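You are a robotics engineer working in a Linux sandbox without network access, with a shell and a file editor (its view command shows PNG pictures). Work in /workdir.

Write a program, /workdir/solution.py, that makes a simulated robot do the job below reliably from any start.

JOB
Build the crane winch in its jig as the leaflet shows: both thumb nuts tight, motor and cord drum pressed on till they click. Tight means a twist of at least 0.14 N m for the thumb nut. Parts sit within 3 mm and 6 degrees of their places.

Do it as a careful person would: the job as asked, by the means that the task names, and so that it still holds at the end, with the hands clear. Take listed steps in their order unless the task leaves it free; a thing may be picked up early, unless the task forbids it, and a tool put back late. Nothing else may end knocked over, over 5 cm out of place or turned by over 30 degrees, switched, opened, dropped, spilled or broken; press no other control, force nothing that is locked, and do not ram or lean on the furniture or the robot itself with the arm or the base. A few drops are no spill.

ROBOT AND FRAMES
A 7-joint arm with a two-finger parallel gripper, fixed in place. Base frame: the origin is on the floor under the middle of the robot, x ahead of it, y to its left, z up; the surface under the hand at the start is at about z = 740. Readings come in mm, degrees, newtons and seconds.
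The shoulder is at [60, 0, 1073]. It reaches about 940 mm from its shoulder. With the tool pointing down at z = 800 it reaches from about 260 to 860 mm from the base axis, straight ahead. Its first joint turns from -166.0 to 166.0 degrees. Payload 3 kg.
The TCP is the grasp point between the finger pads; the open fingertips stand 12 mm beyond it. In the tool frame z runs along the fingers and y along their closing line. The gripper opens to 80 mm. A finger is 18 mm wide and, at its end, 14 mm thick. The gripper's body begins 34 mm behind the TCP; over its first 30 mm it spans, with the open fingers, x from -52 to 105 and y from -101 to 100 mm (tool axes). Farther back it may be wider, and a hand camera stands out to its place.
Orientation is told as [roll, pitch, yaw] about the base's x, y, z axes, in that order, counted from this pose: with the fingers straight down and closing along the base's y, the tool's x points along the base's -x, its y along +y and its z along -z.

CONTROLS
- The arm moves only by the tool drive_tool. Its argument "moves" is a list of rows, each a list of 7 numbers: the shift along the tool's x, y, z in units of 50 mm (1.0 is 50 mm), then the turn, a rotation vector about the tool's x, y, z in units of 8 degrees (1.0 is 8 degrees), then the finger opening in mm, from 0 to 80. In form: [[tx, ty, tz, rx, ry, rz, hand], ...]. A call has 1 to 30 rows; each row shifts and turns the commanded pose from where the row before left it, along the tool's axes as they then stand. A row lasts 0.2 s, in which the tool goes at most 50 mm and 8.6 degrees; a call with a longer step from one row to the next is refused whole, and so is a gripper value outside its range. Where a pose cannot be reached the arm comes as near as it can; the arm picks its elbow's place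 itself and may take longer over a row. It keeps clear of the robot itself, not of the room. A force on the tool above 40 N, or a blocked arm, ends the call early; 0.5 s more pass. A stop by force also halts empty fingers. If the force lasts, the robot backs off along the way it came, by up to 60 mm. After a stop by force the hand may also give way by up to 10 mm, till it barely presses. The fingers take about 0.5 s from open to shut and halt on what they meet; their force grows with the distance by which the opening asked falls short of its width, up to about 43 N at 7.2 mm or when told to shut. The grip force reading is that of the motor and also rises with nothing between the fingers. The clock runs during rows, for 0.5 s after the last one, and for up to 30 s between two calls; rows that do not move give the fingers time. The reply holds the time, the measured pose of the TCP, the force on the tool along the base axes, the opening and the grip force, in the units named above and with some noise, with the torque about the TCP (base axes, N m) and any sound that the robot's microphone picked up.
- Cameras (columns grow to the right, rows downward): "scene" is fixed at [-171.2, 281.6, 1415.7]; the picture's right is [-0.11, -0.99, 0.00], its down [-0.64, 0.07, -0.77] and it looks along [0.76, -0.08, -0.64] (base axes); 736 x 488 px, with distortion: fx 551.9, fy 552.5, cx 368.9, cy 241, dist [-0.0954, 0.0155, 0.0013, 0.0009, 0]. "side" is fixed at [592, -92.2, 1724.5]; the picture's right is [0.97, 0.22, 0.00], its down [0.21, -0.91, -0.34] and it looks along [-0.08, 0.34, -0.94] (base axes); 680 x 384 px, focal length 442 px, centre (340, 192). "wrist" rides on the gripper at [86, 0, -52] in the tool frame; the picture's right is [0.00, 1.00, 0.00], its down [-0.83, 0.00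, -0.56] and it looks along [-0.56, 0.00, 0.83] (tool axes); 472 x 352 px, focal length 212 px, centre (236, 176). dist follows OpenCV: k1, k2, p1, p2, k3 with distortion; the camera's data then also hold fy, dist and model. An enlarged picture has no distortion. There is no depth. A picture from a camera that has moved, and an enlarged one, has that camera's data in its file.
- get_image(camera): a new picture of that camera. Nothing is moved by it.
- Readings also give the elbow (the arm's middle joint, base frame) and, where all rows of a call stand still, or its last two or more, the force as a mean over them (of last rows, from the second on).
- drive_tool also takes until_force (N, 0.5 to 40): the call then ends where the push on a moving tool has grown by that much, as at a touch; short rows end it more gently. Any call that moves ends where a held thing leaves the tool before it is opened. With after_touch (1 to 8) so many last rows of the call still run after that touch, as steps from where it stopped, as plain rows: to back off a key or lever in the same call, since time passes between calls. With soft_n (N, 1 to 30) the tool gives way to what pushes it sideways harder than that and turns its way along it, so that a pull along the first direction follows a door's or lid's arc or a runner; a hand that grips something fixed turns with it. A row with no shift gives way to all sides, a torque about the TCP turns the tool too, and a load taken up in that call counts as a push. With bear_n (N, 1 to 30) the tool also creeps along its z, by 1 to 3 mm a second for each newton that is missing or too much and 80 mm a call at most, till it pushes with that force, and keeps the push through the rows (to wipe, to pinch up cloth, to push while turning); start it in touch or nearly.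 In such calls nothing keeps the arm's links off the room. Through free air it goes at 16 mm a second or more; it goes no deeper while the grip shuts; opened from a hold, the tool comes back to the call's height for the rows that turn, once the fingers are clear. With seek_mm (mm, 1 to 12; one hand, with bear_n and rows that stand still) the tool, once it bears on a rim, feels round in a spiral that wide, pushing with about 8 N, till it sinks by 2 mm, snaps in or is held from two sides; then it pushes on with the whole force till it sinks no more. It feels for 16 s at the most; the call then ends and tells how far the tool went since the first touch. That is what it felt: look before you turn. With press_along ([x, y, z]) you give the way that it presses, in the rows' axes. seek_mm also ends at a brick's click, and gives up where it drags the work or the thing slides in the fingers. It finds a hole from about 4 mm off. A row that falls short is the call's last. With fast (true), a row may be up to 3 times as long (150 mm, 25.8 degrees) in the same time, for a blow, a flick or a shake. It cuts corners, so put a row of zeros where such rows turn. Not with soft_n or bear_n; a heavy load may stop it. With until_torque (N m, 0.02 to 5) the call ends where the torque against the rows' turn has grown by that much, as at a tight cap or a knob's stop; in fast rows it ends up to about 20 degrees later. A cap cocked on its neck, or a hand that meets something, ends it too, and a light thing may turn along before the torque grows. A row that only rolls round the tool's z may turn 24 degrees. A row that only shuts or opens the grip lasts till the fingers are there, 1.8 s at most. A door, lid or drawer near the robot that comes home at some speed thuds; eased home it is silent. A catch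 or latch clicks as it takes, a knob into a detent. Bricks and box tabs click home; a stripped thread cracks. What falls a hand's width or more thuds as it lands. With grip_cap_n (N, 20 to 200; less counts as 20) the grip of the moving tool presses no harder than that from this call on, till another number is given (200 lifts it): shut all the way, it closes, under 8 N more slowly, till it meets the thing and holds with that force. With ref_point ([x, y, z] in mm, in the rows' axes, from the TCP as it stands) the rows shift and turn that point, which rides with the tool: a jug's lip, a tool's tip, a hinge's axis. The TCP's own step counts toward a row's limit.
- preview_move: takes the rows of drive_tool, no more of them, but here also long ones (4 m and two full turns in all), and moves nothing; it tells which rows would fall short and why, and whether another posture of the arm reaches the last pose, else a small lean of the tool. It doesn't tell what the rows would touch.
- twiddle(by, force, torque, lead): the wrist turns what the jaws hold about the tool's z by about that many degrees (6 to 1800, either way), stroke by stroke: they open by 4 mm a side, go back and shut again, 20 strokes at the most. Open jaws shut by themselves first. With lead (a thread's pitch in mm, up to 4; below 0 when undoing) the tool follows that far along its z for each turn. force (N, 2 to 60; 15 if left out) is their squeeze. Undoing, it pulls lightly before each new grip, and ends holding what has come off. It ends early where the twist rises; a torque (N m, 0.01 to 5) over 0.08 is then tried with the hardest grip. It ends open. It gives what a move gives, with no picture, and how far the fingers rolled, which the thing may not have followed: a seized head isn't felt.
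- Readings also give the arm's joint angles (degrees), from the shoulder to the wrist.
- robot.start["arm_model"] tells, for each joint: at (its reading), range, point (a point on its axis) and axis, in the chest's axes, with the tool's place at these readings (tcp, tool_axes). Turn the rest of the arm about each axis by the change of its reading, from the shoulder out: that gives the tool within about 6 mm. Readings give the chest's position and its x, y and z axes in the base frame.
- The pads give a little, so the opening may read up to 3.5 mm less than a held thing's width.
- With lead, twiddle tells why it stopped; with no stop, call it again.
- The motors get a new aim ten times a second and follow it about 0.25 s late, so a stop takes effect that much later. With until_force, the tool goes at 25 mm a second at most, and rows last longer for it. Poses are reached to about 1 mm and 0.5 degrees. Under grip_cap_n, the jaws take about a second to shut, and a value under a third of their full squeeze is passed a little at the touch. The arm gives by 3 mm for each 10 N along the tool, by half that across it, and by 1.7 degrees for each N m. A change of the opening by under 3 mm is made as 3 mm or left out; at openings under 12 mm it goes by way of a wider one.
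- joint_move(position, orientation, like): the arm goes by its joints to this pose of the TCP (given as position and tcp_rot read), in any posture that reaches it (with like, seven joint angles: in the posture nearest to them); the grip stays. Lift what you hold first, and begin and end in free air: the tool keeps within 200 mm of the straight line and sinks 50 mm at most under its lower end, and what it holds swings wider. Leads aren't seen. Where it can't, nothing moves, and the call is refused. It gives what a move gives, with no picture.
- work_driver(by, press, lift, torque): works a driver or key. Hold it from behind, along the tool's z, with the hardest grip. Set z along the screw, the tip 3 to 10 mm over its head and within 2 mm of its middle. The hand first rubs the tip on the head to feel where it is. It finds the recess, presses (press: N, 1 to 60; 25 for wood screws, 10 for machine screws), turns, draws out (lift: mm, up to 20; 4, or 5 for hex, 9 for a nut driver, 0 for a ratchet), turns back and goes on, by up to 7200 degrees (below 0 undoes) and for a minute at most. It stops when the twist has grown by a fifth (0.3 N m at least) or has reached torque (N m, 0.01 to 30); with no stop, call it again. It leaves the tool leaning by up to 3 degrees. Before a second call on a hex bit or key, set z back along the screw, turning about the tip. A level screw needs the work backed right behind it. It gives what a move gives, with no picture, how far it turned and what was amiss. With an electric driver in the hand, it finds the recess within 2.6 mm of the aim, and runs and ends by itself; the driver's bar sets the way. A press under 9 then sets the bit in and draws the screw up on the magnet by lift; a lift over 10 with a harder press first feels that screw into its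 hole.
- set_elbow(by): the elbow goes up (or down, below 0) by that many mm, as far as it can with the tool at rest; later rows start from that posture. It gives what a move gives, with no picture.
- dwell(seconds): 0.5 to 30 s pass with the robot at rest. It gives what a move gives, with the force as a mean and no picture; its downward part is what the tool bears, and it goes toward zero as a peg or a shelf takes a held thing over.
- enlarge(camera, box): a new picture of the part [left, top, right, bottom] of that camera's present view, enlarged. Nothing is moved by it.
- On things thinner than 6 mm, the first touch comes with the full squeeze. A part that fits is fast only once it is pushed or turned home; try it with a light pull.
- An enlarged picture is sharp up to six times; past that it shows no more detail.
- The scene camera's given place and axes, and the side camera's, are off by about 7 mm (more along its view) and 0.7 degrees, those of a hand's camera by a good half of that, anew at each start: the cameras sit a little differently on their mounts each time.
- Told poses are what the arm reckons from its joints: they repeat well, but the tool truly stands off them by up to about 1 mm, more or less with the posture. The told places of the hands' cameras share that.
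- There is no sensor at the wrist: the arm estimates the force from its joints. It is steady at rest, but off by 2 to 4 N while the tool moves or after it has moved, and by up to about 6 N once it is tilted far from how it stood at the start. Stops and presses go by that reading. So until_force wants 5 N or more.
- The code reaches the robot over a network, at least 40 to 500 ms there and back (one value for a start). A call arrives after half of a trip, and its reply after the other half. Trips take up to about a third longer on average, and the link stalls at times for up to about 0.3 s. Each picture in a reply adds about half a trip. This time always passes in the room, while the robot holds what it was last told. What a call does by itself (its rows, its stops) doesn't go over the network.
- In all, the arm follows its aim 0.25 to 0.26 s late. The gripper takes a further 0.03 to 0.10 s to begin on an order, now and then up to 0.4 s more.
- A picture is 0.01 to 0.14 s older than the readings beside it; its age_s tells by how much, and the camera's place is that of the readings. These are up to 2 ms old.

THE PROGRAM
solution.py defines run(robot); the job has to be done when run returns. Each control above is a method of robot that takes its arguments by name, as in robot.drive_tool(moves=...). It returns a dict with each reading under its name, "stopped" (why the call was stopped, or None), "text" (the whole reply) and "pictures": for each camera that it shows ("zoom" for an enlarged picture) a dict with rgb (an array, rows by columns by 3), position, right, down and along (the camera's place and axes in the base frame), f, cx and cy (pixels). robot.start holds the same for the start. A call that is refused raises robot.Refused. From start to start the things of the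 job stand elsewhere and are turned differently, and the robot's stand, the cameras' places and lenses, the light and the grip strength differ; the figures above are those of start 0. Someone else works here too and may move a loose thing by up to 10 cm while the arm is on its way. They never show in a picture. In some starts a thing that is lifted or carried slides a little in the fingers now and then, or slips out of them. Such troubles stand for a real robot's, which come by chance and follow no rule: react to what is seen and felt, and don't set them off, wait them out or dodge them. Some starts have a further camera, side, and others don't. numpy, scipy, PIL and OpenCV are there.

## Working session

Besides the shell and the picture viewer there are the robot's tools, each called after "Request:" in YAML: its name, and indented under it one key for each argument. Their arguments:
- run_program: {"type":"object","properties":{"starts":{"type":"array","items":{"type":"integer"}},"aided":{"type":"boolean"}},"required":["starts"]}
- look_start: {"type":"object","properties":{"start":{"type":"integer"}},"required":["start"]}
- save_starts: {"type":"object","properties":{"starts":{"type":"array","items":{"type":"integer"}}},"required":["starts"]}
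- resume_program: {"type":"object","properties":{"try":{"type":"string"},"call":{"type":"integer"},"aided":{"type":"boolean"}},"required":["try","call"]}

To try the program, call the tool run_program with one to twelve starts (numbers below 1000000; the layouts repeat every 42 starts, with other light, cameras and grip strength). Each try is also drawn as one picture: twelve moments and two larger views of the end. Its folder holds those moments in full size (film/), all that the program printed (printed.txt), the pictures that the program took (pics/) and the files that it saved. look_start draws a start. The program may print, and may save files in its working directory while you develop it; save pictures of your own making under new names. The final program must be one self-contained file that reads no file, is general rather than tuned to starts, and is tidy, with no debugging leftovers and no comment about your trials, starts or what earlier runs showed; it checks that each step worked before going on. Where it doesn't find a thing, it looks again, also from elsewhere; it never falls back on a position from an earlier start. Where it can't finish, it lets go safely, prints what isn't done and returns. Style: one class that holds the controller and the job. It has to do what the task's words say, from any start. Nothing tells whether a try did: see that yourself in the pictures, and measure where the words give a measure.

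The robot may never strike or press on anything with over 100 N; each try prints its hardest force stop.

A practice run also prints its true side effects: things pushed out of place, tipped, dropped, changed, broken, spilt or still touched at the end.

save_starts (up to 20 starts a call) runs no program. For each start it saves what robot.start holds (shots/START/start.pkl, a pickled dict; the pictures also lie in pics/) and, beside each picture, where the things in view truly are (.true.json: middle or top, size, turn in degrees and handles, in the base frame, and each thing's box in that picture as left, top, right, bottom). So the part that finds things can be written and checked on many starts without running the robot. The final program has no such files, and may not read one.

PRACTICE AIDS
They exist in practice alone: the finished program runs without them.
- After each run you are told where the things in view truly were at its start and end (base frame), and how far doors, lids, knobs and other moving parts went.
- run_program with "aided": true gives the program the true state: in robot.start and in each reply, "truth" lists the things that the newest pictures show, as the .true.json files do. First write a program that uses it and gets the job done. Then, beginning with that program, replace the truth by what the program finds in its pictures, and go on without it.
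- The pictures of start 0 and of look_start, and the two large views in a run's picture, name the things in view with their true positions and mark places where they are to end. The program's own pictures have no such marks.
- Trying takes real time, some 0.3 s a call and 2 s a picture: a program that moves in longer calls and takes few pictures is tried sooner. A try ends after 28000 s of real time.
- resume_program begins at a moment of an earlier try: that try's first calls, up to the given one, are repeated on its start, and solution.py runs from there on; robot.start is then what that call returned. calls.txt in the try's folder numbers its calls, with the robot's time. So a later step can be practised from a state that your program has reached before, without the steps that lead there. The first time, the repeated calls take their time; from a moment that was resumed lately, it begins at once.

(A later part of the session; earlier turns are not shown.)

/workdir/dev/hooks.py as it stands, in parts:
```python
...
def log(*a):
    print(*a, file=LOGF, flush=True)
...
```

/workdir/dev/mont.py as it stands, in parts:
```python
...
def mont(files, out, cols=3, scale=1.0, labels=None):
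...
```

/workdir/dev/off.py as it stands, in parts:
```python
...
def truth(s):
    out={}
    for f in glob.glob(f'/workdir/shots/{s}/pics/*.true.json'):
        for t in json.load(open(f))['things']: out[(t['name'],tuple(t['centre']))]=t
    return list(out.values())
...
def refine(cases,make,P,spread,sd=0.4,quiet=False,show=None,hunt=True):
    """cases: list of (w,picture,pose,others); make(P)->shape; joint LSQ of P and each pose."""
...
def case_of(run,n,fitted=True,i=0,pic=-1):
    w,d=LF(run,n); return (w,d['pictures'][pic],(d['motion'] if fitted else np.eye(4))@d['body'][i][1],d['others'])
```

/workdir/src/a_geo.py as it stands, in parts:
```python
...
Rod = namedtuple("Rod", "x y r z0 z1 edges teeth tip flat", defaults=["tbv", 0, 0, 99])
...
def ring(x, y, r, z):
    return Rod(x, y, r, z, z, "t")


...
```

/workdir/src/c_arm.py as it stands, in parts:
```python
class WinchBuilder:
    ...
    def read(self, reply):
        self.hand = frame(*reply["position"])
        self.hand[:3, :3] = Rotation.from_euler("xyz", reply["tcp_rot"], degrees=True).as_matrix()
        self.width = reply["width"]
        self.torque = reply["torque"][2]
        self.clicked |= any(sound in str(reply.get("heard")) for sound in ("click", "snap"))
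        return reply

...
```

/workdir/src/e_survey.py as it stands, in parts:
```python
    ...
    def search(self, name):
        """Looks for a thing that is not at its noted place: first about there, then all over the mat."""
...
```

```bash
cd /workdir && cat dev/hooks.py dev/off.py dev/sum.sh dev/lg.sh dev/mont.py; ls runs; ls runs/024*start2 | head -30
```

```text
# ======================= DEV HOOKS =======================
import pickle, glob, time
np.set_printoptions(suppress=True, linewidth=200)
LOGF = open('log.txt', 'w')
NCALL = [0]
NFIT = [0]
def log(*a):
    print(*a, file=LOGF, flush=True)
def R(x, n=1): return np.round(np.asarray(x, float), n).tolist()
class Spy:
    def __init__(s, robot): s._r = robot; s.start = robot.start; s.Refused = robot.Refused; s.w = None
    def __getattr__(s, k):
        f = getattr(s._r, k)
        def g(**kw):
            NCALL[0] += 1
            r = f(**kw)
            if 'position' in r:
                o = {a: b for a, b in kw.items() if a != 'moves'}
                p = apply(inv(s.w.floor), r['position'])
                extra = {a: b for a, b in r.items() if a not in ('stopped','text','t','position','tcp_rot','force','torque','width','gripper_force','joint angles','elbow','chest position','chest axes','pictures','truth','mean force',"joints allow a turn about the tool's z of")}
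                log(f"#{NCALL[0]} t{r['t']:.0f} {k[:5]} n{len(kw.get('moves', []))}", o or '', 'p', R(p, 2), R(np.array(r['tcp_rot']) - [0, 0, yaw_of(s.w.floor)]), 'F', r['force'], 'T', r['torque'][2], 'w', r['width'], 'g', r['gripper_force'], 'j3/7', r['joint angles'][2], r['joint angles'][6], (r['stopped'] or '')[:70], {a: str(b)[:60] for a, b in extra.items() if not a.startswith('stopped in')} or '')
                if k != 'drive_tool' or kw.get('bear_n'): log('    TEXT', ' | '.join(l for l in r['text'].split('\n') if not l.startswith(('t:','position','tcp_rot','force','width','gripper','joint','elbow','chest'))))
            if r.get('heard'): log('    HEARD', r['heard'])
            if 'truth' in r and 'pictures' in r and r['pictures']:
                w = s.w; now = {}
                for t in r['truth']:
                    c = np.array(t['centre'], float)
                    if w.held and TRUE[w.held] == t['name'] and norm(c - w.hand[:3, 3]) < 45:
                        mid = (CLOUDS[w.held].min(0) + CLOUDS[w.held].max(0)) / 2
                        log('    TRUE in hand', R(apply(inv(w.hand), c)), 'tilt', t['tilt'], 'mine', R(apply(w.in_hand, mid)), 'tilt', R(tilt_of(w.hand @ w.in_hand)))
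                        continue
                    old = SEEN.setdefault(t['name'], [])
                    key = np.r_[c, t['tilt'] / 3]
                    if all(norm(key - o) > 3 for o in old):
                        old.append(key)
                        if len(old) > (2 if t['name'] in ('thumb nut', 'short shaft') else 1): log('    TRUE moved', t['name'], R(apply(inv(w.floor), c)), 'yaw', R(wrap(t['yaw'] - yaw_of(w.floor))), 'tilt', t['tilt'])
            return r
        return g
SEEN = {}
TRUE = {'case': 'winch case', 'bridge': 'bridge plate', 'left shaft': 'short shaft', 'middle shaft': 'short shaft', 'left nut': 'thumb nut', 'right nut': 'thumb nut', 'motor': 'winch motor', 'drum': 'cord drum', **{k: k for k in ('long shaft', 'red gear', 'green gear', 'white gear', 'spacer')}}
def overlay(w, pic, body, others=(), k=1.0):
    im = np.clip(pic.image, 0, 255).astype('u1')[..., ::-1].copy()
    uv, n, _, _ = w.edges(pic, body, others, np.eye(4))
    if len(uv):
        off, cl = w.nearest_edges(pic.image, uv, n, 1.5)
        for a, o, c in zip(uv, off, cl):
            cv2.circle(im, tuple(np.round(a * 16).astype(int)), 10, (255, 255, 0) if abs(o) < 1 and c > .4 else (255, 0, 255), -1, cv2.LINE_AA, 4)
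    return im[::-1, ::-1].copy()
_fit = WinchBuilder.fit
def fit(self, body, pictures, spread, pivot, others=()):
    motion, support = _fit(self, body, pictures, spread, pivot, others)
    NFIT[0] += 1
    nm = '+'.join(next((k for k, v in SHAPES.items() if v is s), '?') for s, _ in body)[:40]
    P = inv(self.floor) @ motion @ body[0][1]
    log(f'   fit{NFIT[0]} {nm} q={support:.2f} d', R(untwist(inv(pivot) @ motion @ pivot), 2), 'at', R(P[:3, 3], 2), R(yaw_of(P)), 'tilt', R(tilt_of(P)))
    cv2.imwrite(f'f{NFIT[0]:03d}.jpg', overlay(self, pictures[-1], [(s, motion @ p) for s, p in body], others))
    pickle.dump(dict(body=[([(type(x).__name__, *x) for x in s], p) for s, p in body], others=[([(type(x).__name__, *x) for x in s], p) for s, p in others],
        pictures=[tuple(p._replace(image=cv2.imencode('.png', np.clip(p.image + .5, 0, 255).astype('u1'))[1])) for p in pictures], spread=spread, pivot=pivot, mount=self.mount_error, motion=motion, floor=self.floor), open(f'f{NFIT[0]:03d}.pkl', 'wb'))
    return motion, support
WinchBuilder.fit = fit
def save(w, tag):
    pickle.dump({k: v for k, v in w.__dict__.items() if k not in ('robot', 'reply', 'survey', 'mount')}, open(f'state_{tag.replace(" ", "_")}.pkl', 'wb'))
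    log(f'=== STATE {tag} after call {NCALL[0]}')
def make(robot, state=None):
    spy = Spy(robot); w = WinchBuilder(spy); spy.w = w
    if state:
        w.__dict__.update(pickle.load(open(glob.glob('/workdir/runs/' + state)[0], 'rb'))); w.read(robot.start); w.aim = w.hand
    return w

def traced(fn):
    f = getattr(WinchBuilder, fn)
    def g(self, *a, **k):
        log(f'>> {fn}', *[x for x in a if isinstance(x, str)])
        out = f(self, *a, **k)
        log(f'<< {fn}', *[x for x in a if isinstance(x, str)], out if isinstance(out, (bool, np.bool_, float, list)) else '', f'gap {self.gap(a[0]):.1f}' if fn in ('insert', 'press_home') else '')
        if fn == 'mount' and out: self.built.append(a[0]); save(self, a[0]); self.built.pop()
        if fn == 'survey': save(self, 'survey')
        return out
    setattr(WinchBuilder, fn, g)
for fn in ('survey', 'mount', 'pick', 'insert', 'press_home', 'seated', 'search', 'put_down', 'take_stock', 'tighten'): traced(fn)
_picture = WinchBuilder.picture
def picture(self, points=None):
    p = _picture(self, points)
    if points is None:
        pickle.dump((tuple(p._replace(image=cv2.imencode('.png', np.clip(p.image + .5, 0, 255).astype('u1'))[1])), self.mount_error, self.floor, self.pose), open(f'o{NCALL[0]:03d}.pkl', 'wb'))
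    return p
WinchBuilder.picture = picture
def quick_nuts():
    def tighten(self, name): return True
    WinchBuilder.tighten = tighten
    _s = WinchBuilder.seated
    WinchBuilder.seated = lambda self, name: True if name in NUTS else _s(self, name)
def finish(w):
    """the job from a saved state on"""
    w.survey = lambda: None
    _m = w.mount
    done = list(w.built)
    def mount(name):
        if name in done: w.built.remove(name); return True
        return _m(name)
    w.mount = mount
    w.build()
# offline harness
import sys,pickle,glob,json,time
sys.path.insert(0,'/workdir/dev')
from mont import mont
import os
src=''.join(open(f).read() for f in sorted(glob.glob('/workdir/src/[a-y]_*.py')))
if 'class WinchBuilder' not in src: src=src.replace('    # ------------------------------------------------------------------ pictures','class WinchBuilder:\n    #',1)
exec(compile(src,'winch','exec'))
def blank():
    w=WinchBuilder.__new__(WinchBuilder); w.mount_error=np.eye(4); w.pose={}; w.random=np.random.default_rng(0); w.width=80; w.held=None
    return w
def LP(w,run,n):
    f=glob.glob(f'/workdir/runs/{run}/v{n:03d}_*.pkl')[0]
    p,r=pickle.load(open(f,'rb')); w.width=r['width']; return w.develop(p)
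def overlay(w,pic,body,others=(),k=1.5):
    im=cv2.resize(np.clip(pic.image,0,255).astype('u1')[...,::-1],None,fx=k,fy=k,interpolation=cv2.INTER_CUBIC)
    uv,n,_,_=w.edges(pic,body,others,np.eye(4))
    if len(uv):
        off,cl=w.nearest_edges(pic.image,uv,n,1.5)
        for a,o,c in zip(uv,off,cl):
            cv2.circle(im,tuple(np.round(((a+.5)*k-.5)*16).astype(int)),13,(255,255,0) if abs(o)<1 and c>.4 else (255,0,255),-1,cv2.LINE_AA,4)
    return im[::-1,::-1].copy()
def truth(s):
    out={}
    for f in glob.glob(f'/workdir/shots/{s}/pics/*.true.json'):
        for t in json.load(open(f))['things']: out[(t['name'],tuple(t['centre']))]=t
    return list(out.values())
def LF(run,n):
    d=pickle.load(open(glob.glob(f'/workdir/runs/{run}*/f{n:03d}.pkl')[0],'rb'))
    mk=lambda L:[([globals()[x[0]](*x[1:]) for x in s],p) for s,p in L]
    d['body'],d['others']=mk(d['body']),mk(d['others'])
    d['pictures']=[Picture(*p)._replace(image=cv2.imdecode(p[3],1).astype('f4')) for p in d['pictures']]
    w=blank(); w.mount_error=d['mount']; w.floor=d['floor']
    return w,d
def refine(cases,make,P,spread,sd=0.4,quiet=False,show=None,hunt=True):
    """cases: list of (w,picture,pose,others); make(P)->shape; joint LSQ of P and each pose."""
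    P=dict(P); P0=dict(P); keys=list(P); spread=np.maximum(spread,1e-4); n=len(keys)
    poses=[(w.fit([(make(P),T)],[p],spread,T,o)[0] if hunt else np.eye(4))@T for w,p,T,o in cases]
    for reach in (4,3,3,2,2,1.5,1.5):
        A=np.diag(np.r_[[sd**-2.]*n,np.tile(spread**-2,len(cases))]); 
        g=np.r_[[(P0[k]-P[k])/sd**2 for k in keys],np.concatenate([-untwist(inv(c[2])@T)/spread**2 for c,T in zip(cases,poses)])]; qs=[]
        for i,((w,p,_,o),T) in enumerate(zip(cases,poses)):
            uv,nr,sl,sc=w.edges(p,[(make(P),T)],o,T); J=np.zeros((len(uv),len(g)))
            for j,k in enumerate(keys):
                u2=w.edges(p,[(make({**P,k:P[k]+1e-7}),T)],o,T)[0]
                if len(u2)==len(uv): J[:,j]=((u2-uv)*nr).sum(1)/1e-7
            J[:,n+6*i:n+6*i+6]=np.einsum('ni,nij->nj',nr,sl)
            off,cl=w.nearest_edges(p.image,uv,nr,reach); wt=cl/(1+(off/(.5*reach))**2)**2/1.0
            A+=(J.T*wt)@J; g+=(J.T*wt)@off; qs.append(round(float((cl*(abs(off)<1)).mean()),2))
        x=np.linalg.solve(A,g)
        for j,k in enumerate(keys): P[k]+=x[j]
        poses=[T@twist(x[n+6*i:n+6*i+6]) for i,T in enumerate(poses)]
    s=np.sqrt(np.diag(inv(A)))
    print(' '.join(f'{k}={P[k]:.2f}({s[j]:.2f})' for j,k in enumerate(keys)),'q',qs)
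    if not quiet:
        for c,T in zip(cases,poses): print('    ',np.round(untwist(inv(c[0].floor)@T),2).tolist())
    if show is not None: show+= [overlay(w,p,[(make(P),T)],o,1) for (w,p,_,o),T in zip(cases,poses)]
    return P
def case_of(run,n,fitted=True,i=0,pic=-1):
    w,d=LF(run,n); return (w,d['pictures'][pic],(d['motion'] if fitted else np.eye(4))@d['body'][i][1],d['others'])
#!/bin/bash
# one-paragraph summary per run folder
for d in /workdir/runs/$1*/; do echo "== $(basename $d): $(tail -1 $d/calls.txt | cut -c1-14) | $(cat $d/printed.txt | cut -c1-150 | tail -2)"
python - $d <<'PY'
import sys,re
out=[];pecks=0;cur='';last=''
for l in open(sys.argv[1]+'log.txt'):
    l=l.strip()
    if l.startswith('#'):
        last=l.split()[0]
        if "'until_force': 6.0" in l and 'n' in l: pecks+=1
        if 'seek_mm' in l: out.append(f'seek({cur}){last}')
        if 'stopped' in l and 'as much as was asked' not in l and 'until_force' not in l: out.append(f'STOP{last}:'+l[l.index('stopped'):][:70])
        if 'out of reach' in l: out.append(f'reach{last}')
        m=re.search(r' g ([\d.]+)',l)
        if cur=='case' and m and float(m[1])>10 and not any(o.startswith('grip') for o in out): out.append('grip'+m[1])
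    if l.startswith('>> mount'): cur=l[9:]
    if l.startswith('>> insert'): pecks=0
    if l.startswith('<< insert') and (pecks>1 or 'False' in l): out.append(f'{l[3:]} x{pecks}')
    if re.match(r'<< (pick|seated|press_home|tighten|mount).*False',l) and 'insert' not in l: out.append(l[3:]+last)
    if l.startswith(('>> search','>> put_down')): out.append(l[3:]+last)
    if l.startswith('NIP'): out.append(l)
    if l.startswith('HEARD') and not(cur in('motor','drum') and 'snap' in l): out.append(l+last)
print('   ','; '.join(out)[:1500])
PY
done
#!/bin/bash
# compact log view: lg.sh RUN [grep-pattern]
f=$(ls -d /workdir/runs/$1*/ | head -1)log.txt
cat $f | sed 's/j3\/7.*stopped in/STOP/; s/ j3\/7[^a-z{]*//; s/, /,/g; s/: the force on the tool changed.*//; s/drive //' | grep -E "${2:-.}" | cut -c1-${3:-150}
import sys, cv2, numpy as np
def mont(files, out, cols=3, scale=1.0, labels=None):
    ims=[cv2.imread(f) if isinstance(f,str) else f for f in files]
    ims=[cv2.resize(i,None,fx=scale,fy=scale,interpolation=cv2.INTER_AREA if scale<1 else cv2.INTER_CUBIC) for i in ims]
    h=max(i.shape[0] for i in ims); w=max(i.shape[1] for i in ims)
    rows=(len(ims)+cols-1)//cols
    M=np.zeros((rows*h,cols*w,3),np.uint8)
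    for k,i in enumerate(ims):
        r,c=divmod(k,cols); M[r*h:r*h+i.shape[0],c*w:c*w+i.shape[1]]=i
        l=labels[k] if labels else (files[k] if isinstance(files[k],str) else str(k))
        cv2.putText(M,l[-32:],(c*w+4,r*h+14),cv2.FONT_HERSHEY_SIMPLEX,0.45,(0,255,255),1)
    cv2.imwrite(out,M)
if __name__=='__main__':
    mont(sys.argv[4:],sys.argv[1],int(sys.argv[2]),float(sys.argv[3]))
002_start0
003_start15
004_start7
005_start7
006_start7
007_start7
008_start0
008_start1
008_start11
008_start12
008_start14
008_start15
008_start17
008_start19
008_start2
008_start3
008_start4
008_start6
009_start7
010_start7
011_start7
012_start7
013_start7
014_start7
015_start7
016_start7
017_start7
018_start7
019_start7
020_start7
021_start7
022_start7
023_start0
023_start1
024_start2
024_start3
024_start4
024_start5
calls.txt
f001.jpg
f001.pkl
f002.jpg
f002.pkl
f003.jpg
f003.pkl
f004.jpg
f004.pkl
f005.jpg
f005.pkl
f006.jpg
f006.pkl
f007.jpg
f007.pkl
f008.jpg
f008.pkl
f009.jpg
f009.pkl
f010.jpg
f010.pkl
f011.jpg
f011.pkl
f012.jpg
f012.pkl
f013.jpg
f013.pkl
f014.jpg
f014.pkl
f015.jpg
```

View /workdir/start0/pics/000_scene.png

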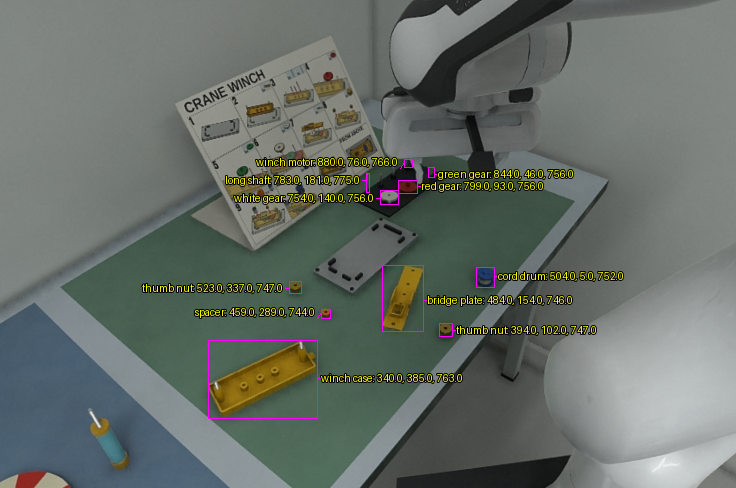

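```bash
cd /workdir && dev/lg.sh 024_start4 '.' 170 | awk '/>> insert motor/,/<< insert motor/' | head -90
```

```text
>> insert motor
#436 t811 n21  p [-40.72,-0.33,93.2] [0.0,-0.1,179.1] F [1.9,0.8,-0.1] T -0.08 w 14.3 g 37.2
    TRUE in hand [-1.1,-0.1,-14.4] tilt 0 mine [0.1,-0.1,-13.7] tilt 0.1
    TRUE in hand [-1.1,-0.1,-14.4] tilt 0 mine [0.1,-0.1,-13.7] tilt 0.1
   fit113 motor q=0.51 d [-0.02,-0.38,-0.34,-0.02,-0.22,-0.12] at [-40.98,0.18,60.85] -0.6 tilt 0.3
   fit114 motor q=0.64 d [0.0,-0.42,-0.43,0.09,-1.03,-0.16] at [-41.45,0.17,60.77] -0.7 tilt 1.1
   fit115 case+bridge q=0.73 d [0.0,0.99,-0.36,-0.03,-0.02,0.14] at [0.49,0.7,10.19] -0.3 tilt 0.1
#439 t814 n4  p [-40.29,0.51,83.5] [0.0,0.9,179.5] F [1.6,0.1,-0.6] T -0.01 w 14.3 g 36.9
    TRUE in hand [-1.1,0.1,-13.7] tilt 1 mine [0.4,-0.5,-14.1] tilt 0.2
    TRUE in hand [-1.1,0.1,-13.7] tilt 1 mine [0.4,-0.5,-14.1] tilt 0.2
   fit116 motor q=0.60 d [0.09,0.08,0.39,0.05,0.05,-0.07] at [-40.52,0.89,51.45] -0.4 tilt 0.2
   fit117 motor q=0.55 d [0.0,0.09,0.57,-0.05,-0.72,-0.3] at [-40.87,0.95,51.63] -0.6 tilt 0.8
   fit118 case+bridge q=0.69 d [-0.08,-0.01,0.11,-0.05,0.0,-0.06] at [0.41,0.69,10.31] -0.4 tilt 0.1
#442 t816 n7  p [-40.01,0.79,83.0] [0.0,0.9,179.5] F [2.1,-0.2,0.0] T 0.02 w 14.3 g 37.0
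#443 t819 n8 {'until_force': 6.0} p [-39.23,0.44,78.9] [0.0,0.9,179.5] F [0.9,0.1,0.9] T 0.02 w 14.3 g 37.1 STOP row 8
#444 t820 n2  p [-39.59,0.37,85.3] [0.1,0.9,179.5] F [1.6,-0.2,0.0] T -0.08 w 14.3 g 36.9
#445 t821 n3  p [-40.86,0.8,83.0] [0.0,0.9,179.5] F [3.5,-1.0,-0.4] T 0.06 w 14.3 g 36.8
    TRUE in hand [-1.0,-0.4,-14.2] tilt 1 mine [0.4,-0.4,-13.7] tilt 0.2
    TRUE in hand [-1.0,-0.4,-14.2] tilt 1 mine [0.4,-0.4,-13.7] tilt 0.2
   fit119 motor q=0.59 d [0.09,0.28,0.26,0.13,0.09,0.04] at [-41.06,0.94,50.82] -0.3 tilt 0.2
   fit120 motor q=0.51 d [0.0,0.29,0.55,-0.01,-1.2,-0.15] at [-41.7,1.02,51.13] -0.4 tilt 1.3
   fit121 case+bridge q=0.64 d [0.57,-0.19,-0.29,-0.04,0.0,-0.01] at [0.97,0.49,10.01] -0.4 tilt 0.2
#448 t824 n7  p [-40.5,1.01,82.6] [0.0,0.9,179.5] F [1.6,1.0,-0.1] T -0.01 w 14.3 g 37.1
#449 t826 n7  p [-40.15,0.37,82.7] [0.0,0.9,179.5] F [2.1,-1.0,-0.3] T 0.08 w 14.3 g 36.9
#450 t828 n8 {'until_force': 6.0} p [-40.08,0.86,78.7] [0.0,0.9,179.5] F [1.0,0.6,0.4] T 0.05 w 14.3 g 37.2 STOP row 7
#451 t829 n2  p [-40.08,0.44,86.1] [0.0,0.9,179.5] F [1.0,0.7,1.0] T -0.03 w 14.3 g 37.1
#452 t830 n3  p [-38.81,0.15,83.0] [0.0,0.9,179.5] F [1.2,0.4,-1.4] T 0.02 w 14.3 g 36.9
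    TRUE in hand [-1.0,-0.3,-14.2] tilt 1 mine [0.4,-0.2,-13.8] tilt 0.2
    TRUE in hand [-1.0,-0.3,-14.2] tilt 1 mine [0.4,-0.2,-13.8] tilt 0.2
   fit122 motor q=0.59 d [0.1,0.35,0.36,0.07,0.08,0.02] at [-39.03,0.25,50.92] -0.3 tilt 0.2
   fit123 motor q=0.56 d [0.0,0.36,0.43,0.07,0.28,0.05] at [-38.82,0.24,50.99] -0.2 tilt 0.2
   fit124 case+bridge q=0.70 d [-0.71,-0.17,0.16,-0.02,0.01,-0.0] at [0.26,0.33,10.17] -0.4 tilt 0.2
#455 t833 n7  p [-38.81,-0.13,82.6] [0.0,0.9,179.5] F [2.9,1.1,-1.0] T -0.08 w 14.3 g 36.8
#456 t835 n7  p [-39.3,0.65,82.4] [0.0,0.9,179.5] F [0.9,-0.4,-0.8] T 0.03 w 14.3 g 37.2
#457 t837 n7 {'until_force': 6.0} p [-39.23,1.43,78.7] [0.0,0.9,179.5] F [2.0,-1.3,-0.8] T 0.16 w 14.3 g 37.1 STOP row 7
#458 t838 n2  p [-39.37,1.29,85.7] [0.0,0.9,179.5] F [2.4,0.1,-1.2] T -0.05 w 14.3 g 37.3
#459 t840 n3  p [-39.8,-0.41,83.1] [0.0,0.9,179.5] F [2.2,0.8,-0.9] T 0.01 w 14.3 g 36.9
    TRUE in hand [-1.3,-0.1,-14.3] tilt 1 mine [0.4,-0.1,-13.7] tilt 0.2
    TRUE in hand [-1.3,-0.1,-14.3] tilt 1 mine [0.4,-0.1,-13.7] tilt 0.2
   fit125 motor q=0.57 d [0.07,0.16,0.11,0.01,0.06,-0.07] at [-40.01,-0.08,50.77] -0.4 tilt 0.1
   fit126 motor q=0.56 d [0.0,0.17,0.17,0.02,0.23,0.0] at [-39.84,-0.1,50.83] -0.3 tilt 0.1
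   fit127 case+bridge q=0.70 d [-0.11,0.05,-0.03,-0.01,0.0,0.03] at [0.15,0.38,10.14] -0.4 tilt 0.2
#462 t842 n7  p [-39.95,-0.55,82.7] [0.0,0.9,179.5] F [-0.4,0.5,0.0] T 0.06 w 14.3 g 37.2
#463 t844 n7  p [-40.51,-0.12,82.7] [0.0,0.9,179.5] F [2.8,0.4,0.7] T 0.08 w 14.3 g 37.2
#464 t846 n7 {'until_force': 6.0} p [-40.29,0.37,78.7] [0.0,0.9,179.5] F [1.7,0.2,1.2] T -0.1 w 14.3 g 36.8 STOP row 7
#465 t848 n2  p [-40.65,-0.12,87.1] [0.0,0.9,179.5] F [1.9,-0.8,1.0] T -0.13 w 14.3 g 37.1
#466 t849 n3  p [-40.01,1.22,83.3] [0.0,0.9,179.5] F [0.6,-1.7,-0.7] T 0.04 w 14.3 g 36.6
    TRUE in hand [-0.8,-0.6,-14.5] tilt 1 mine [0.4,-0.4,-14.0] tilt 0.1
    TRUE in hand [-0.8,-0.6,-14.5] tilt 1 mine [0.4,-0.4,-14.0] tilt 0.1
   fit128 motor q=0.58 d [0.11,-0.0,0.2,0.01,0.08,-0.07] at [-40.24,1.7,51.06] -0.4 tilt 0.1
   fit129 motor q=0.56 d [0.0,0.01,0.28,-0.01,0.29,-0.09] at [-40.01,1.7,51.14] -0.4 tilt 0.2
   fit130 case+bridge q=0.71 d [0.2,0.09,0.0,-0.0,-0.01,0.04] at [0.35,0.46,10.14] -0.3 tilt 0.2
#469 t852 n8 {'until_force': 6.0} p [-40.0,1.78,78.6] [0.0,0.9,179.5] F [1.6,2.3,0.1] T 0.11 w 14.3 g 37.4 STOP row 6
#470 t852 n2  p [-40.08,1.43,87.1] [0.0,0.9,179.5] F [2.8,0.2,-1.3] T -0.03 w 14.3 g 37.2
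#471 t854 n3  p [-40.15,0.23,82.8] [0.0,0.9,179.5] F [1.2,1.1,0.0] T -0.02 w 14.3 g 37.8
    TRUE in hand [-1.0,-0.2,-14.0] tilt 1 mine [0.4,-0.5,-13.9] tilt 0.1
    TRUE in hand [-1.0,-0.2,-14.0] tilt 1 mine [0.4,-0.5,-13.9] tilt 0.1
   fit131 motor q=0.61 d [0.09,0.45,0.0,0.0,0.01,-0.16] at [-40.41,0.27,50.37] -0.4 tilt 0.1
   fit132 motor q=0.59 d [0.0,0.45,0.05,0.01,0.07,-0.14] at [-40.29,0.26,50.41] -0.4 tilt 0.1
   fit133 case+bridge q=0.72 d [0.1,-0.22,-0.12,-0.01,0.0,-0.05] at [0.45,0.24,10.03] -0.4 tilt 0.2
#474 t857 n7  p [-40.3,0.09,82.9] [0.0,0.9,179.5] F [1.2,0.5,0.6] T -0.04 w 14.3 g 37.4
#475 t859 n7  p [-39.23,0.58,83.3] [0.0,0.9,179.5] F [1.6,0.3,0.1] T 0.12 w 14.3 g 37.1
#476 t860 n8 {'until_force': 6.0} p [-39.09,0.86,78.7] [0.0,0.9,179.5] F [0.7,0.3,0.3] T 0.11 w 14.3 g 36.8 STOP row 6
#477 t862 n2  p [-39.23,0.72,86.7] [0.0,0.9,179.5] F [1.4,0.7,-0.5] T 0.03 w 14.3 g 36.9
#478 t863 n3  p [-41.78,1.01,83.6] [0.5,1.1,179.5] F [2.7,0.0,-1.7] T 0.11 w 14.3 g 36.7
    TRUE in hand [-0.4,-0.3,-13.8] tilt 1 mine [0.4,-0.1,-14.1] tilt 0.6
    TRUE in hand [-0.4,-0.3,-14.8] tilt 1 mine [0.4,-0.1,-14.1] tilt 0.6
   fit134 motor q=0.57 d [0.06,0.14,-0.12,0.02,0.14,0.08] at [-41.81,1.07,51.04] -0.2 tilt 0.6
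   fit135 motor q=0.59 d [0.0,0.16,-0.07,-0.01,0.39,0.15] at [-41.61,1.07,51.09] -0.2 tilt 0.7
   fit136 case+bridge q=0.72 d [-0.12,0.26,-0.05,-0.01,-0.01,0.01] at [0.32,0.51,9.98] -0.3 tilt 0.2
#481 t866 n7  p [-42.06,1.02,82.8] [0.5,1.1,179.5] F [1.1,1.4,0.2] T 0.12 w 14.3 g 37.4
#482 t868 n7 {'until_force': 6.0} p [-41.35,0.73,75.8] [0.5,1.1,179.5] F [2.0,-0.5,-0.5] T 0.14 w 14.3 g 37.3
#483 t869 n7 {'until_force': 6} p [-40.22,0.72,73.1] [0.5,1.1,179.5] F [1.5,0.7,2.4] T 0.09 w 14.3 g 37.2 STOP row 5
<< insert motor True gap 2.9
```

```bash
cd /workdir && dev/lg.sh 024_start3 '.' 190 | awk '/>> mount long/,0' | head -50; cat runs/024_start3/calls.txt | sed -n 90,100p | cut -c1-200; ls runs/024_start3 | grep -v '^f[0-9]'
```

```text
>> mount long shaft
>> pick long shaft
#87 t183 n8  p [176.47,-23.26,104.5] [0.0,0.1,72.8] F [0.4,-1.0,-1.2] T 0.13 w 20.3 g 0.0
   fit39 tray+long shaft+red gear+green gear+whit q=0.80 d [-0.07,-0.39,-0.05,0.0,-0.0,0.0] at [257.42,-15.32,0.24] 27.9 tilt 0.0
   fit40 long shaft q=0.74 d [-0.08,-0.46,-0.03,-0.0,-0.0,0.0] at [177.0,-23.84,6.21] 27.9 tilt 0.0
#90 t186 n2  p [176.58,-24.16,79.0] [0.0,0.1,72.8] F [-1.1,-1.5,-1.7] T 0.04 w 20.3 g 0.1
#91 t188 n5 {'until_force': 10} p [176.48,-24.76,58.3] [0.0,0.1,72.8] F [-1.6,-1.7,-1.7] T 0.21 w 20.3 g 0.0
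   fit41 long shaft q=0.74 d [-0.0,0.15,0.1,0.0,0.0,0.0] at [176.93,-23.71,6.31] 27.9 tilt 0.0
#93 t191 n7  p [176.77,-23.06,58.9] [0.0,0.1,72.8] F [-2.1,-1.3,-1.5] T -0.1 w 20.3 g 0.0
#94 t193 n3  p [176.77,-22.96,58.5] [0.0,0.1,72.8] F [-1.9,-1.4,-1.4] T -0.08 w 3.1 g 25.8
#95 t195 n7  p [177.17,-22.95,83.3] [0.0,0.1,72.8] F [-0.5,-1.3,-2.0] T 0.09 w 3.1 g 26.3
<< pick long shaft True 
>> insert long shaft
#96 t198 n12  p [39.46,-0.74,116.1] [-0.2,0.4,88.9] F [-0.9,-1.5,-1.5] T 0.0 w 0.0 g 18.8 STOP row 8: the held thing left the tool; the commanded pose is  
<< insert long shaft False gap 50.6
>> put_down
#97 t200 n3  p [39.36,-0.74,116.1] [-0.1,0.4,88.9] F [-1.3,-1.2,-1.7] T 0.14 w 11.0 g 0.2
#98 t202 n5  p [39.46,-1.04,161.2] [-0.1,0.4,88.8] F [0.2,-1.0,-1.6] T -0.02 w 11.0 g 0.1
<< put_down  
>> search long shaft
#99 t204 n8  p [40.12,-112.14,269.4] [0.0,8.1,90.0] F [0.1,-0.5,-1.0] T 0.18 w 80.0 g 0.0
    TRUE moved long shaft [114.0,-3.5,8.8] yaw -138.7 tilt 76
>> take_stock
<< take_stock ['tray','bridge','drum','spacer','left nut'] 
#101 t211 n8  p [-170.27,-214.89,269.7] [0.0,8.0,90.0] F [-0.1,-0.6,-3.1] T 0.01 w 80.0 g 0.0
>> take_stock
<< take_stock ['tray','bridge','spacer','left nut','right nut'] 
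#103 t218 n11  p [190.33,-214.79,270.1] [0.0,8.1,90.0] F [-0.1,-0.4,-0.6] T 0.11 w 80.0 g 0.1
>> take_stock
<< take_stock ['tray','bridge','drum','spacer','left nut','right nut'] 
#105 t225 n7  p [0.23,-214.84,269.6] [0.0,8.0,90.0] F [0.1,-0.1,-1.2] T 0.03 w 80.0 g 0.0
>> take_stock
<< take_stock ['tray','bridge','drum','spacer','left nut'] 
#107 t232 n10  p [-280.05,-119.84,269.9] [0.0,8.0,90.0] F [0.4,-1.1,-1.9] T -0.05 w 80.0 g 0.0
>> take_stock
<< take_stock ['bridge','spacer','left nut','right nut'] 
#109 t240 n16  p [280.36,-119.94,270.5] [0.0,8.0,90.0] F [-0.8,-0.1,0.0] T 0.04 w 80.0 g 0.0
>> take_stock
<< take_stock ['tray','bridge','drum','left nut','right nut'] 
#111 t248 n11  p [0.7,-329.54,270.1] [0.0,8.0,90.0] F [1.0,-0.5,0.1] T -0.04 w 80.0 g 0.0
>> take_stock
<< take_stock ['bridge','drum','spacer','left nut','right nut'] 
#113 t256 n3  p [0.8,-329.44,270.2] [0.0,8.0,90.0] F [1.0,-0.6,-0.1] T -0.03 w 80.0 g 0.1
#114 t258 n5  p [0.2,-329.84,315.7] [0.0,8.0,90.0] F [-0.5,-0.6,-0.9] T 0.11 w 80.0 g 0.1
90 185.8 s drive_tool
91 187.8 s drive_tool
92 188.2 s enlarge
93 190.9 s drive_tool
94 192.8 s drive_tool
95 195.2 s drive_tool
96 197.7 s drive_tool
97 199.9 s drive_tool
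98 201.9 s drive_tool
99 204.5 s drive_tool
100 205.0 s enlarge
calls.txt
film
film.png
log.txt
o002.pkl
o004.pkl
o006.pkl
o100.pkl
o102.pkl
o104.pkl
o106.pkl
o108.pkl
o110.pkl
o112.pkl
pics
printed.txt
solution.py
state_case.pkl
state_left_shaft.pkl
state_middle_shaft.pkl
state_survey.pkl
```

```bash
cd /workdir && dev/lg.sh 024_start4 '.' 170 | awk '/>> pick motor/,/<< pick motor/'; dev/lg.sh 024_start5 '.' 170 | awk '/>> pick motor/,/fit.*case/' ; cd runs/024_start4; python ../../dev/mont.py /tmp/m.png 3 1 f110.jpg f111.jpg f112.jpg f113.jpg f114.jpg f116.jpg
```

```text
>> pick motor
#428 t799 n10  p [334.43,-63.65,84.4] [0.0,0.0,157.9] F [0.7,-0.3,-0.3] T 0.08 w 30.7 g 0.0
   fit110 tray+motor q=0.65 d [0.74,-0.48,0.31,0.0,-0.0,-0.07] at [261.42,-64.19,0.34] -22.2 tilt 0.0
   fit111 motor q=0.75 d [-0.87,-0.31,-0.48,-0.0,0.0,0.98] at [333.85,-64.37,7.85] -21.2 tilt 0.0
#431 t800 n2  p [333.58,-64.49,60.8] [0.0,0.1,158.8] F [0.9,0.4,0.1] T 0.17 w 30.7 g 0.0
#432 t802 n5 {'until_force': 10} p [333.58,-64.21,40.2] [0.0,0.0,158.8] F [0.7,-0.3,-1.0] T 0.16 w 30.7 g 0.0
   fit112 motor q=0.54 d [-0.41,0.17,0.44,0.0,0.0,0.39] at [333.52,-64.06,8.29] -20.8 tilt 0.0
#434 t804 n3  p [333.58,-64.21,40.3] [0.0,0.0,158.8] F [0.8,-0.3,-1.1] T 0.15 w 14.3 g 37.1
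#435 t806 n7  p [334.07,-63.86,65.4] [0.0,0.1,158.8] F [2.3,0.5,-0.1] T -0.07 w 14.3 g 37.2
<< pick motor True 
>> pick motor
#309 t537 n10  p [311.5,-5.13,84.0] [0.1,0.0,160.1] F [-0.7,0.8,0.0] T -0.06 w 31.1 g 0.1
   fit113 tray+motor q=0.48 d [-0.0,0.7,-0.89,0.0,-0.0,-0.18] at [238.78,-7.03,-0.84] -20.0 tilt 0.0
   fit114 motor q=0.59 d [-0.51,-0.18,0.36,0.0,0.0,0.48] at [311.54,-4.49,7.51] -19.6 tilt 0.0
#312 t538 n2  p [311.0,-4.35,60.5] [0.0,0.1,160.6] F [1.5,0.3,0.0] T 0.08 w 31.1 g 0.0
#313 t540 n5 {'until_force': 10} p [311.64,-3.85,40.9] [0.1,0.1,160.6] F [1.1,-0.4,-0.5] T 0.1 w 31.1 g 0.0
   fit115 motor q=0.46 d [-0.21,-0.03,0.51,0.0,0.0,0.85] at [311.33,-4.45,8.03] -18.7 tilt 0.0
#315 t542 n3  p [311.57,-3.78,40.9] [0.1,0.1,160.6] F [1.2,-0.5,-0.4] T 0.11 w 14.3 g 36.1
#316 t544 n7  p [311.21,-4.0,65.2] [0.1,0.1,160.6] F [0.9,1.3,0.6] T 0.13 w 14.3 g 35.7
<< pick motor True 
>> insert motor
#317 t549 n22  p [-40.66,1.48,92.7] [0.4,0.1,179.2] F [1.3,0.8,1.4] T 0.09 w 14.3 g 35.9
    TRUE in hand [-0.6,0.8,-14.2] tilt 1 mine [0.0,0.7,-14.5] tilt 0.3
    TRUE in hand [-1.3,0.1,-14.2] tilt 1 mine [0.0,0.7,-14.5] tilt 0.3
   fit116 motor q=0.47 d [0.03,-0.79,0.47,0.1,-0.11,-0.22] at [-40.77,1.33,60.3] -0.3 tilt 0.4
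   fit117 motor q=0.54 d [0.0,-0.8,0.48,0.12,-1.24,-0.31] at [-41.39,1.35,60.32] -0.4 tilt 1.3
   fit118 case+bridge q=0.64 d [-0.36,0.05,-0.06,0.0,-0.01,0.03] at [0.42,0.36,10.35] -0.3 tilt 0.3
```

View /tmp/m.png

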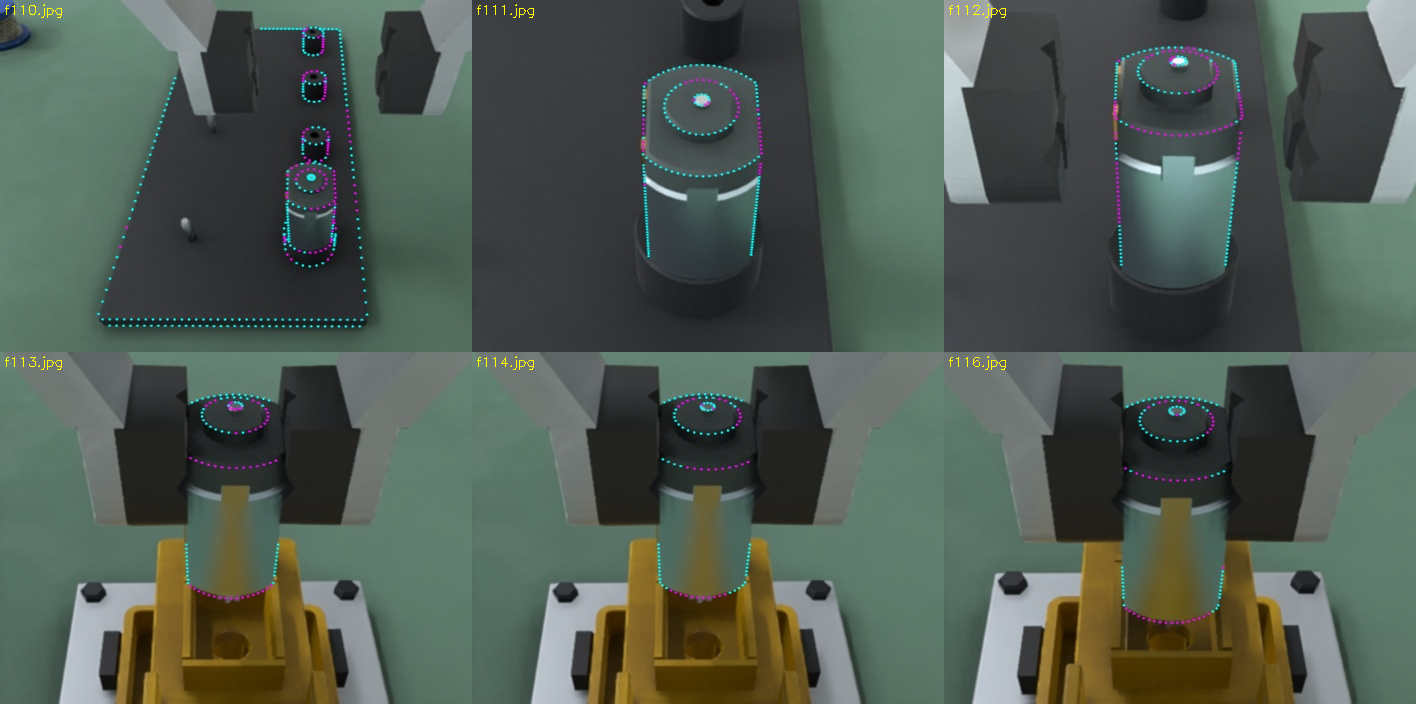

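```bash
cd /workdir && for r in 021_start7 022_start7 023_start0 023_start1 024_start4 024_start5; do echo == $r; dev/lg.sh $r '.' 170 | awk '/>> pick motor/,/<< insert motor/' | grep -E 'fit.*motor|TRUE in' | head -7; done; python - <<'E'
import re,glob,numpy as np,collections
D=collections.defaultdict(list)
for f in glob.glob('/workdir/runs/02[234]*/log.txt'):
    cur=None
    for l in open(f):
        if l.startswith('>> mount'): cur=l[9:].strip()
        m=re.search(r'TRUE in hand (\[.*?\]) tilt (\d+) mine (\[.*?\])',l)
        if m: D[cur,f[14:24]].append(np.array(eval(m[1]))-eval(m[3]))
for n in dict.fromkeys(k[0] for k in D):
    print(n.ljust(13),' '.join(str(np.round(np.mean(v,0),1).tolist()).replace(' ','') for k,v in sorted(D.items()) if k[0]==n))
E
```

```text
== 021_start7
== 022_start7
== 023_start0
   fit108 tray+motor q=0.57 d [0.09,0.19,0.93,0.0,-0.0,0.07] at [219.41,84.13,0.54] -1.7 tilt 0.0
   fit109 motor q=0.54 d [-0.56,-0.45,-0.42,0.0,-0.0,0.13] at [287.6,109.2,8.12] -1.5 tilt 0.0
   fit110 motor q=0.59 d [-0.05,-0.1,-0.27,-0.0,0.0,-0.31] at [287.55,109.11,7.85] -1.8 tilt 0.0
    TRUE in hand [1.4,-0.3,-18.0] tilt 1 mine [3.4,0.9,-17.8] tilt 0.8
    TRUE in hand [1.4,-0.3,-18.0] tilt 1 mine [3.4,0.9,-17.8] tilt 0.8
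   fit111 motor q=0.65 d [0.06,-0.64,0.32,-0.25,0.05,1.17] at [-42.07,0.21,62.19] 1.7 tilt 0.6
   fit112 motor q=0.70 d [0.0,-0.54,0.51,-0.34,0.04,1.58] at [-42.02,0.22,62.37] 2.1 tilt 0.5
== 023_start1
   fit123 tray+motor q=0.57 d [0.33,0.23,0.09,0.0,-0.0,-0.26] at [280.06,-40.95,-0.1] -8.4 tilt 0.0
   fit124 motor q=0.48 d [-0.21,-0.12,0.03,-0.0,0.0,-0.2] at [351.12,-23.73,7.93] -8.6 tilt 0.0
   fit125 motor q=0.41 d [-0.1,-0.36,-0.08,0.0,0.0,0.87] at [350.97,-24.07,7.85] -7.7 tilt 0.0
    TRUE in hand [-1.1,-0.6,-16.4] tilt 0 mine [-0.6,-0.2,-15.9] tilt 0.0
    TRUE in hand [-1.1,-0.6,-16.4] tilt 0 mine [-0.6,-0.2,-15.9] tilt 0.0
   fit126 motor q=0.50 d [0.09,-0.23,-0.18,-0.01,-0.12,0.08] at [-47.15,3.7,65.57] -2.3 tilt 0.1
   fit127 motor q=0.47 d [-0.0,-0.26,-0.15,-0.02,-3.35,-0.19] at [-48.98,3.85,65.62] -2.6 tilt 3.4
== 024_start4
   fit110 tray+motor q=0.65 d [0.74,-0.48,0.31,0.0,-0.0,-0.07] at [261.42,-64.19,0.34] -22.2 tilt 0.0
   fit111 motor q=0.75 d [-0.87,-0.31,-0.48,-0.0,0.0,0.98] at [333.85,-64.37,7.85] -21.2 tilt 0.0
   fit112 motor q=0.54 d [-0.41,0.17,0.44,0.0,0.0,0.39] at [333.52,-64.06,8.29] -20.8 tilt 0.0
    TRUE in hand [-1.1,-0.1,-14.4] tilt 0 mine [0.1,-0.1,-13.7] tilt 0.1
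    TRUE in hand [-1.1,-0.1,-14.4] tilt 0 mine [0.1,-0.1,-13.7] tilt 0.1
   fit113 motor q=0.51 d [-0.02,-0.38,-0.34,-0.02,-0.22,-0.12] at [-40.98,0.18,60.85] -0.6 tilt 0.3
   fit114 motor q=0.64 d [0.0,-0.42,-0.43,0.09,-1.03,-0.16] at [-41.45,0.17,60.77] -0.7 tilt 1.1
== 024_start5
   fit113 tray+motor q=0.48 d [-0.0,0.7,-0.89,0.0,-0.0,-0.18] at [238.78,-7.03,-0.84] -20.0 tilt 0.0
   fit114 motor q=0.59 d [-0.51,-0.18,0.36,0.0,0.0,0.48] at [311.54,-4.49,7.51] -19.6 tilt 0.0
   fit115 motor q=0.46 d [-0.21,-0.03,0.51,0.0,0.0,0.85] at [311.33,-4.45,8.03] -18.7 tilt 0.0
    TRUE in hand [-0.6,0.8,-14.2] tilt 1 mine [0.0,0.7,-14.5] tilt 0.3
    TRUE in hand [-1.3,0.1,-14.2] tilt 1 mine [0.0,0.7,-14.5] tilt 0.3
   fit116 motor q=0.47 d [0.03,-0.79,0.47,0.1,-0.11,-0.22] at [-40.77,1.33,60.3] -0.3 tilt 0.4
   fit117 motor q=0.54 d [0.0,-0.8,0.48,0.12,-1.24,-0.31] at [-41.39,1.35,60.32] -0.4 tilt 1.3
case          [0.8,-0.0,0.4] [1.4,-0.3,0.3] [0.4,-0.1,-2.9] [1.3,0.1,-0.2] [1.0,-0.3,0.0] [0.9,0.0,-0.2]
left shaft    [1.5,-0.2,-0.4] [-0.0,-0.9,-0.8] [-0.1,-0.4,-1.4] [0.7,-0.6,-0.4] [1.0,-0.6,-0.9] [0.1,0.1,-0.7]
middle shaft  [-7.0,8.9,-8.2] [-7.8,8.2,-8.0] [6.6,-5.8,-3.5] [1.2,7.9,-4.3] [-7.9,8.4,-8.6] [-8.3,8.0,-8.8]
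long shaft    [0.4,-0.7,-0.1] [-0.4,-1.2,-0.2] [0.4,0.4,-0.7] [0.1,-0.2,-0.2] [-0.6,-0.3,-0.3]
red gear      [0.5,-0.1,0.0] [0.1,-0.5,0.0] [0.1,0.3,-0.1] [0.4,-0.5,0.2] [-0.3,-0.4,-0.1]
green gear    [1.0,0.4,0.6] [1.0,0.0,-0.0] [-0.5,-0.1,0.4] [0.7,0.0,0.4] [0.2,0.0,0.2]
white gear    [0.2,1.0,1.0] [0.6,-0.6,-0.2] [-1.0,-0.2,0.7] [0.6,-0.2,0.5] [-0.3,-0.2,0.1]
bridge        [0.7,0.2,-0.8] [-0.2,0.2,-0.9] [0.0,-0.3,-0.7] [-0.8,0.1,-1.0] [-0.8,0.2,-0.8]
left nut      [2.0,0.4,-1.0] [0.0,0.5,-0.9] [0.5,-0.4,-0.7] [0.0,0.1,-0.5] [0.7,0.4,-1.0]
right nut     [1.4,-0.3,-0.8] [0.2,-0.5,-0.5] [0.4,-0.6,-0.7] [0.2,0.2,-0.8]
motor         [-1.5,-1.0,-0.5] [-0.9,-0.1,-0.2] [-1.3,0.1,-0.3] [-1.0,0.5,-0.3]
spacer        [0.5,0.3,-0.9] [0.9,-0.2,-0.0] [-0.0,0.0,-0.4] [0.4,-0.0,-1.0]
drum          [-0.8,-0.8,-0.3] [-1.3,-0.1,0.5] [-0.4,-0.0,-0.9] [-0.6,0.0,-0.4]
```

```bash
cd /workdir && cat > dev/t6.py <<'E'
exec(open('/workdir/dev/off.py').read())
for s in (0,4,5):
    for t in truth(s):
        if t['name'] in('winch motor',): print({k:v for k,v in t.items() if k!='box'})
def make(P): return [Rod(0,0,P['r'],P['z0'],P['z1'],flat=P['flat']),Rod(0,0,P['kr'],P['z1'],P['kz'],'t'),ring(0,0,1,P['pz']),Rod(0,0,3.5,0,P['z0'],'v')]
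P=dict(r=10,z0=8,z1=33.2,flat=7.7,kr=4.9,kz=35.4,pz=36.7)
C=[case_of('024_start4',111),case_of('024_start4',112),case_of('024_start5',114),case_of('024_start5',115),case_of('023_start0',109),case_of('023_start0',110),case_of('023_start1',124),case_of('023_start1',125),
 case_of('024_start4',113),case_of('024_start5',116),case_of('023_start0',111),case_of('023_start1',126)]
show=[]
refine(C,make,P,(2,1,0.3,0.3,0.3,2),sd=1,show=show)
mont(show,'/tmp/m.png',4,0.8)
E
python dev/t6.py
```

```text
{'name': 'winch motor', 'centre': [880.0, 76.0, 766.0], 'size': [20.0, 15.0, 37.0], 'yaw': -46.0, 'tilt': 0, 'foot_top_z': [748.0, 785.0]}
{'name': 'winch motor', 'centre': [792.0, -79.0, 766.0], 'size': [20.0, 15.0, 37.0], 'yaw': -67.0, 'tilt': 0, 'foot_top_z': [748.0, 785.0]}
{'name': 'winch motor', 'centre': [780.0, 13.0, 766.0], 'size': [20.0, 15.0, 37.0], 'yaw': -65.0, 'tilt': 0, 'foot_top_z': [748.0, 785.0]}
r=9.98(0.03) z0=9.68(0.32) z1=33.73(0.23) flat=7.56(0.03) kr=4.92(0.02) kz=35.96(0.23) pz=37.07(0.22) q [0.76, 0.66, 0.61, 0.53, 0.63, 0.67, 0.58, 0.55, 0.8, 0.65, 0.7, 0.66]
     [334.25, -64.53, 7.79, -0.07, 0.01, -21.58]
     [334.45, -64.41, 8.4, 0.13, 0.31, -21.07]
     [312.33, -4.79, 7.75, -0.04, -0.27, -19.36]
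     [312.33, -4.78, 8.17, 0.01, 0.11, -18.87]
     [287.71, 109.18, 7.76, -0.06, -0.12, -0.55]
     [287.87, 109.16, 7.87, 0.07, -0.14, -2.62]
     [351.39, -23.71, 7.71, 0.03, 0.01, -8.13]
     [351.3, -24.12, 7.7, -0.03, 0.36, -7.2]
     [-39.57, 0.13, 61.06, -0.08, 0.43, -1.39]
     [-39.29, 1.3, 60.55, -0.53, 0.03, -0.96]
     [-41.47, 0.21, 62.44, -0.28, -0.65, 2.4]
     [-46.57, 3.7, 65.43, -0.0, 0.25, -2.85]
```

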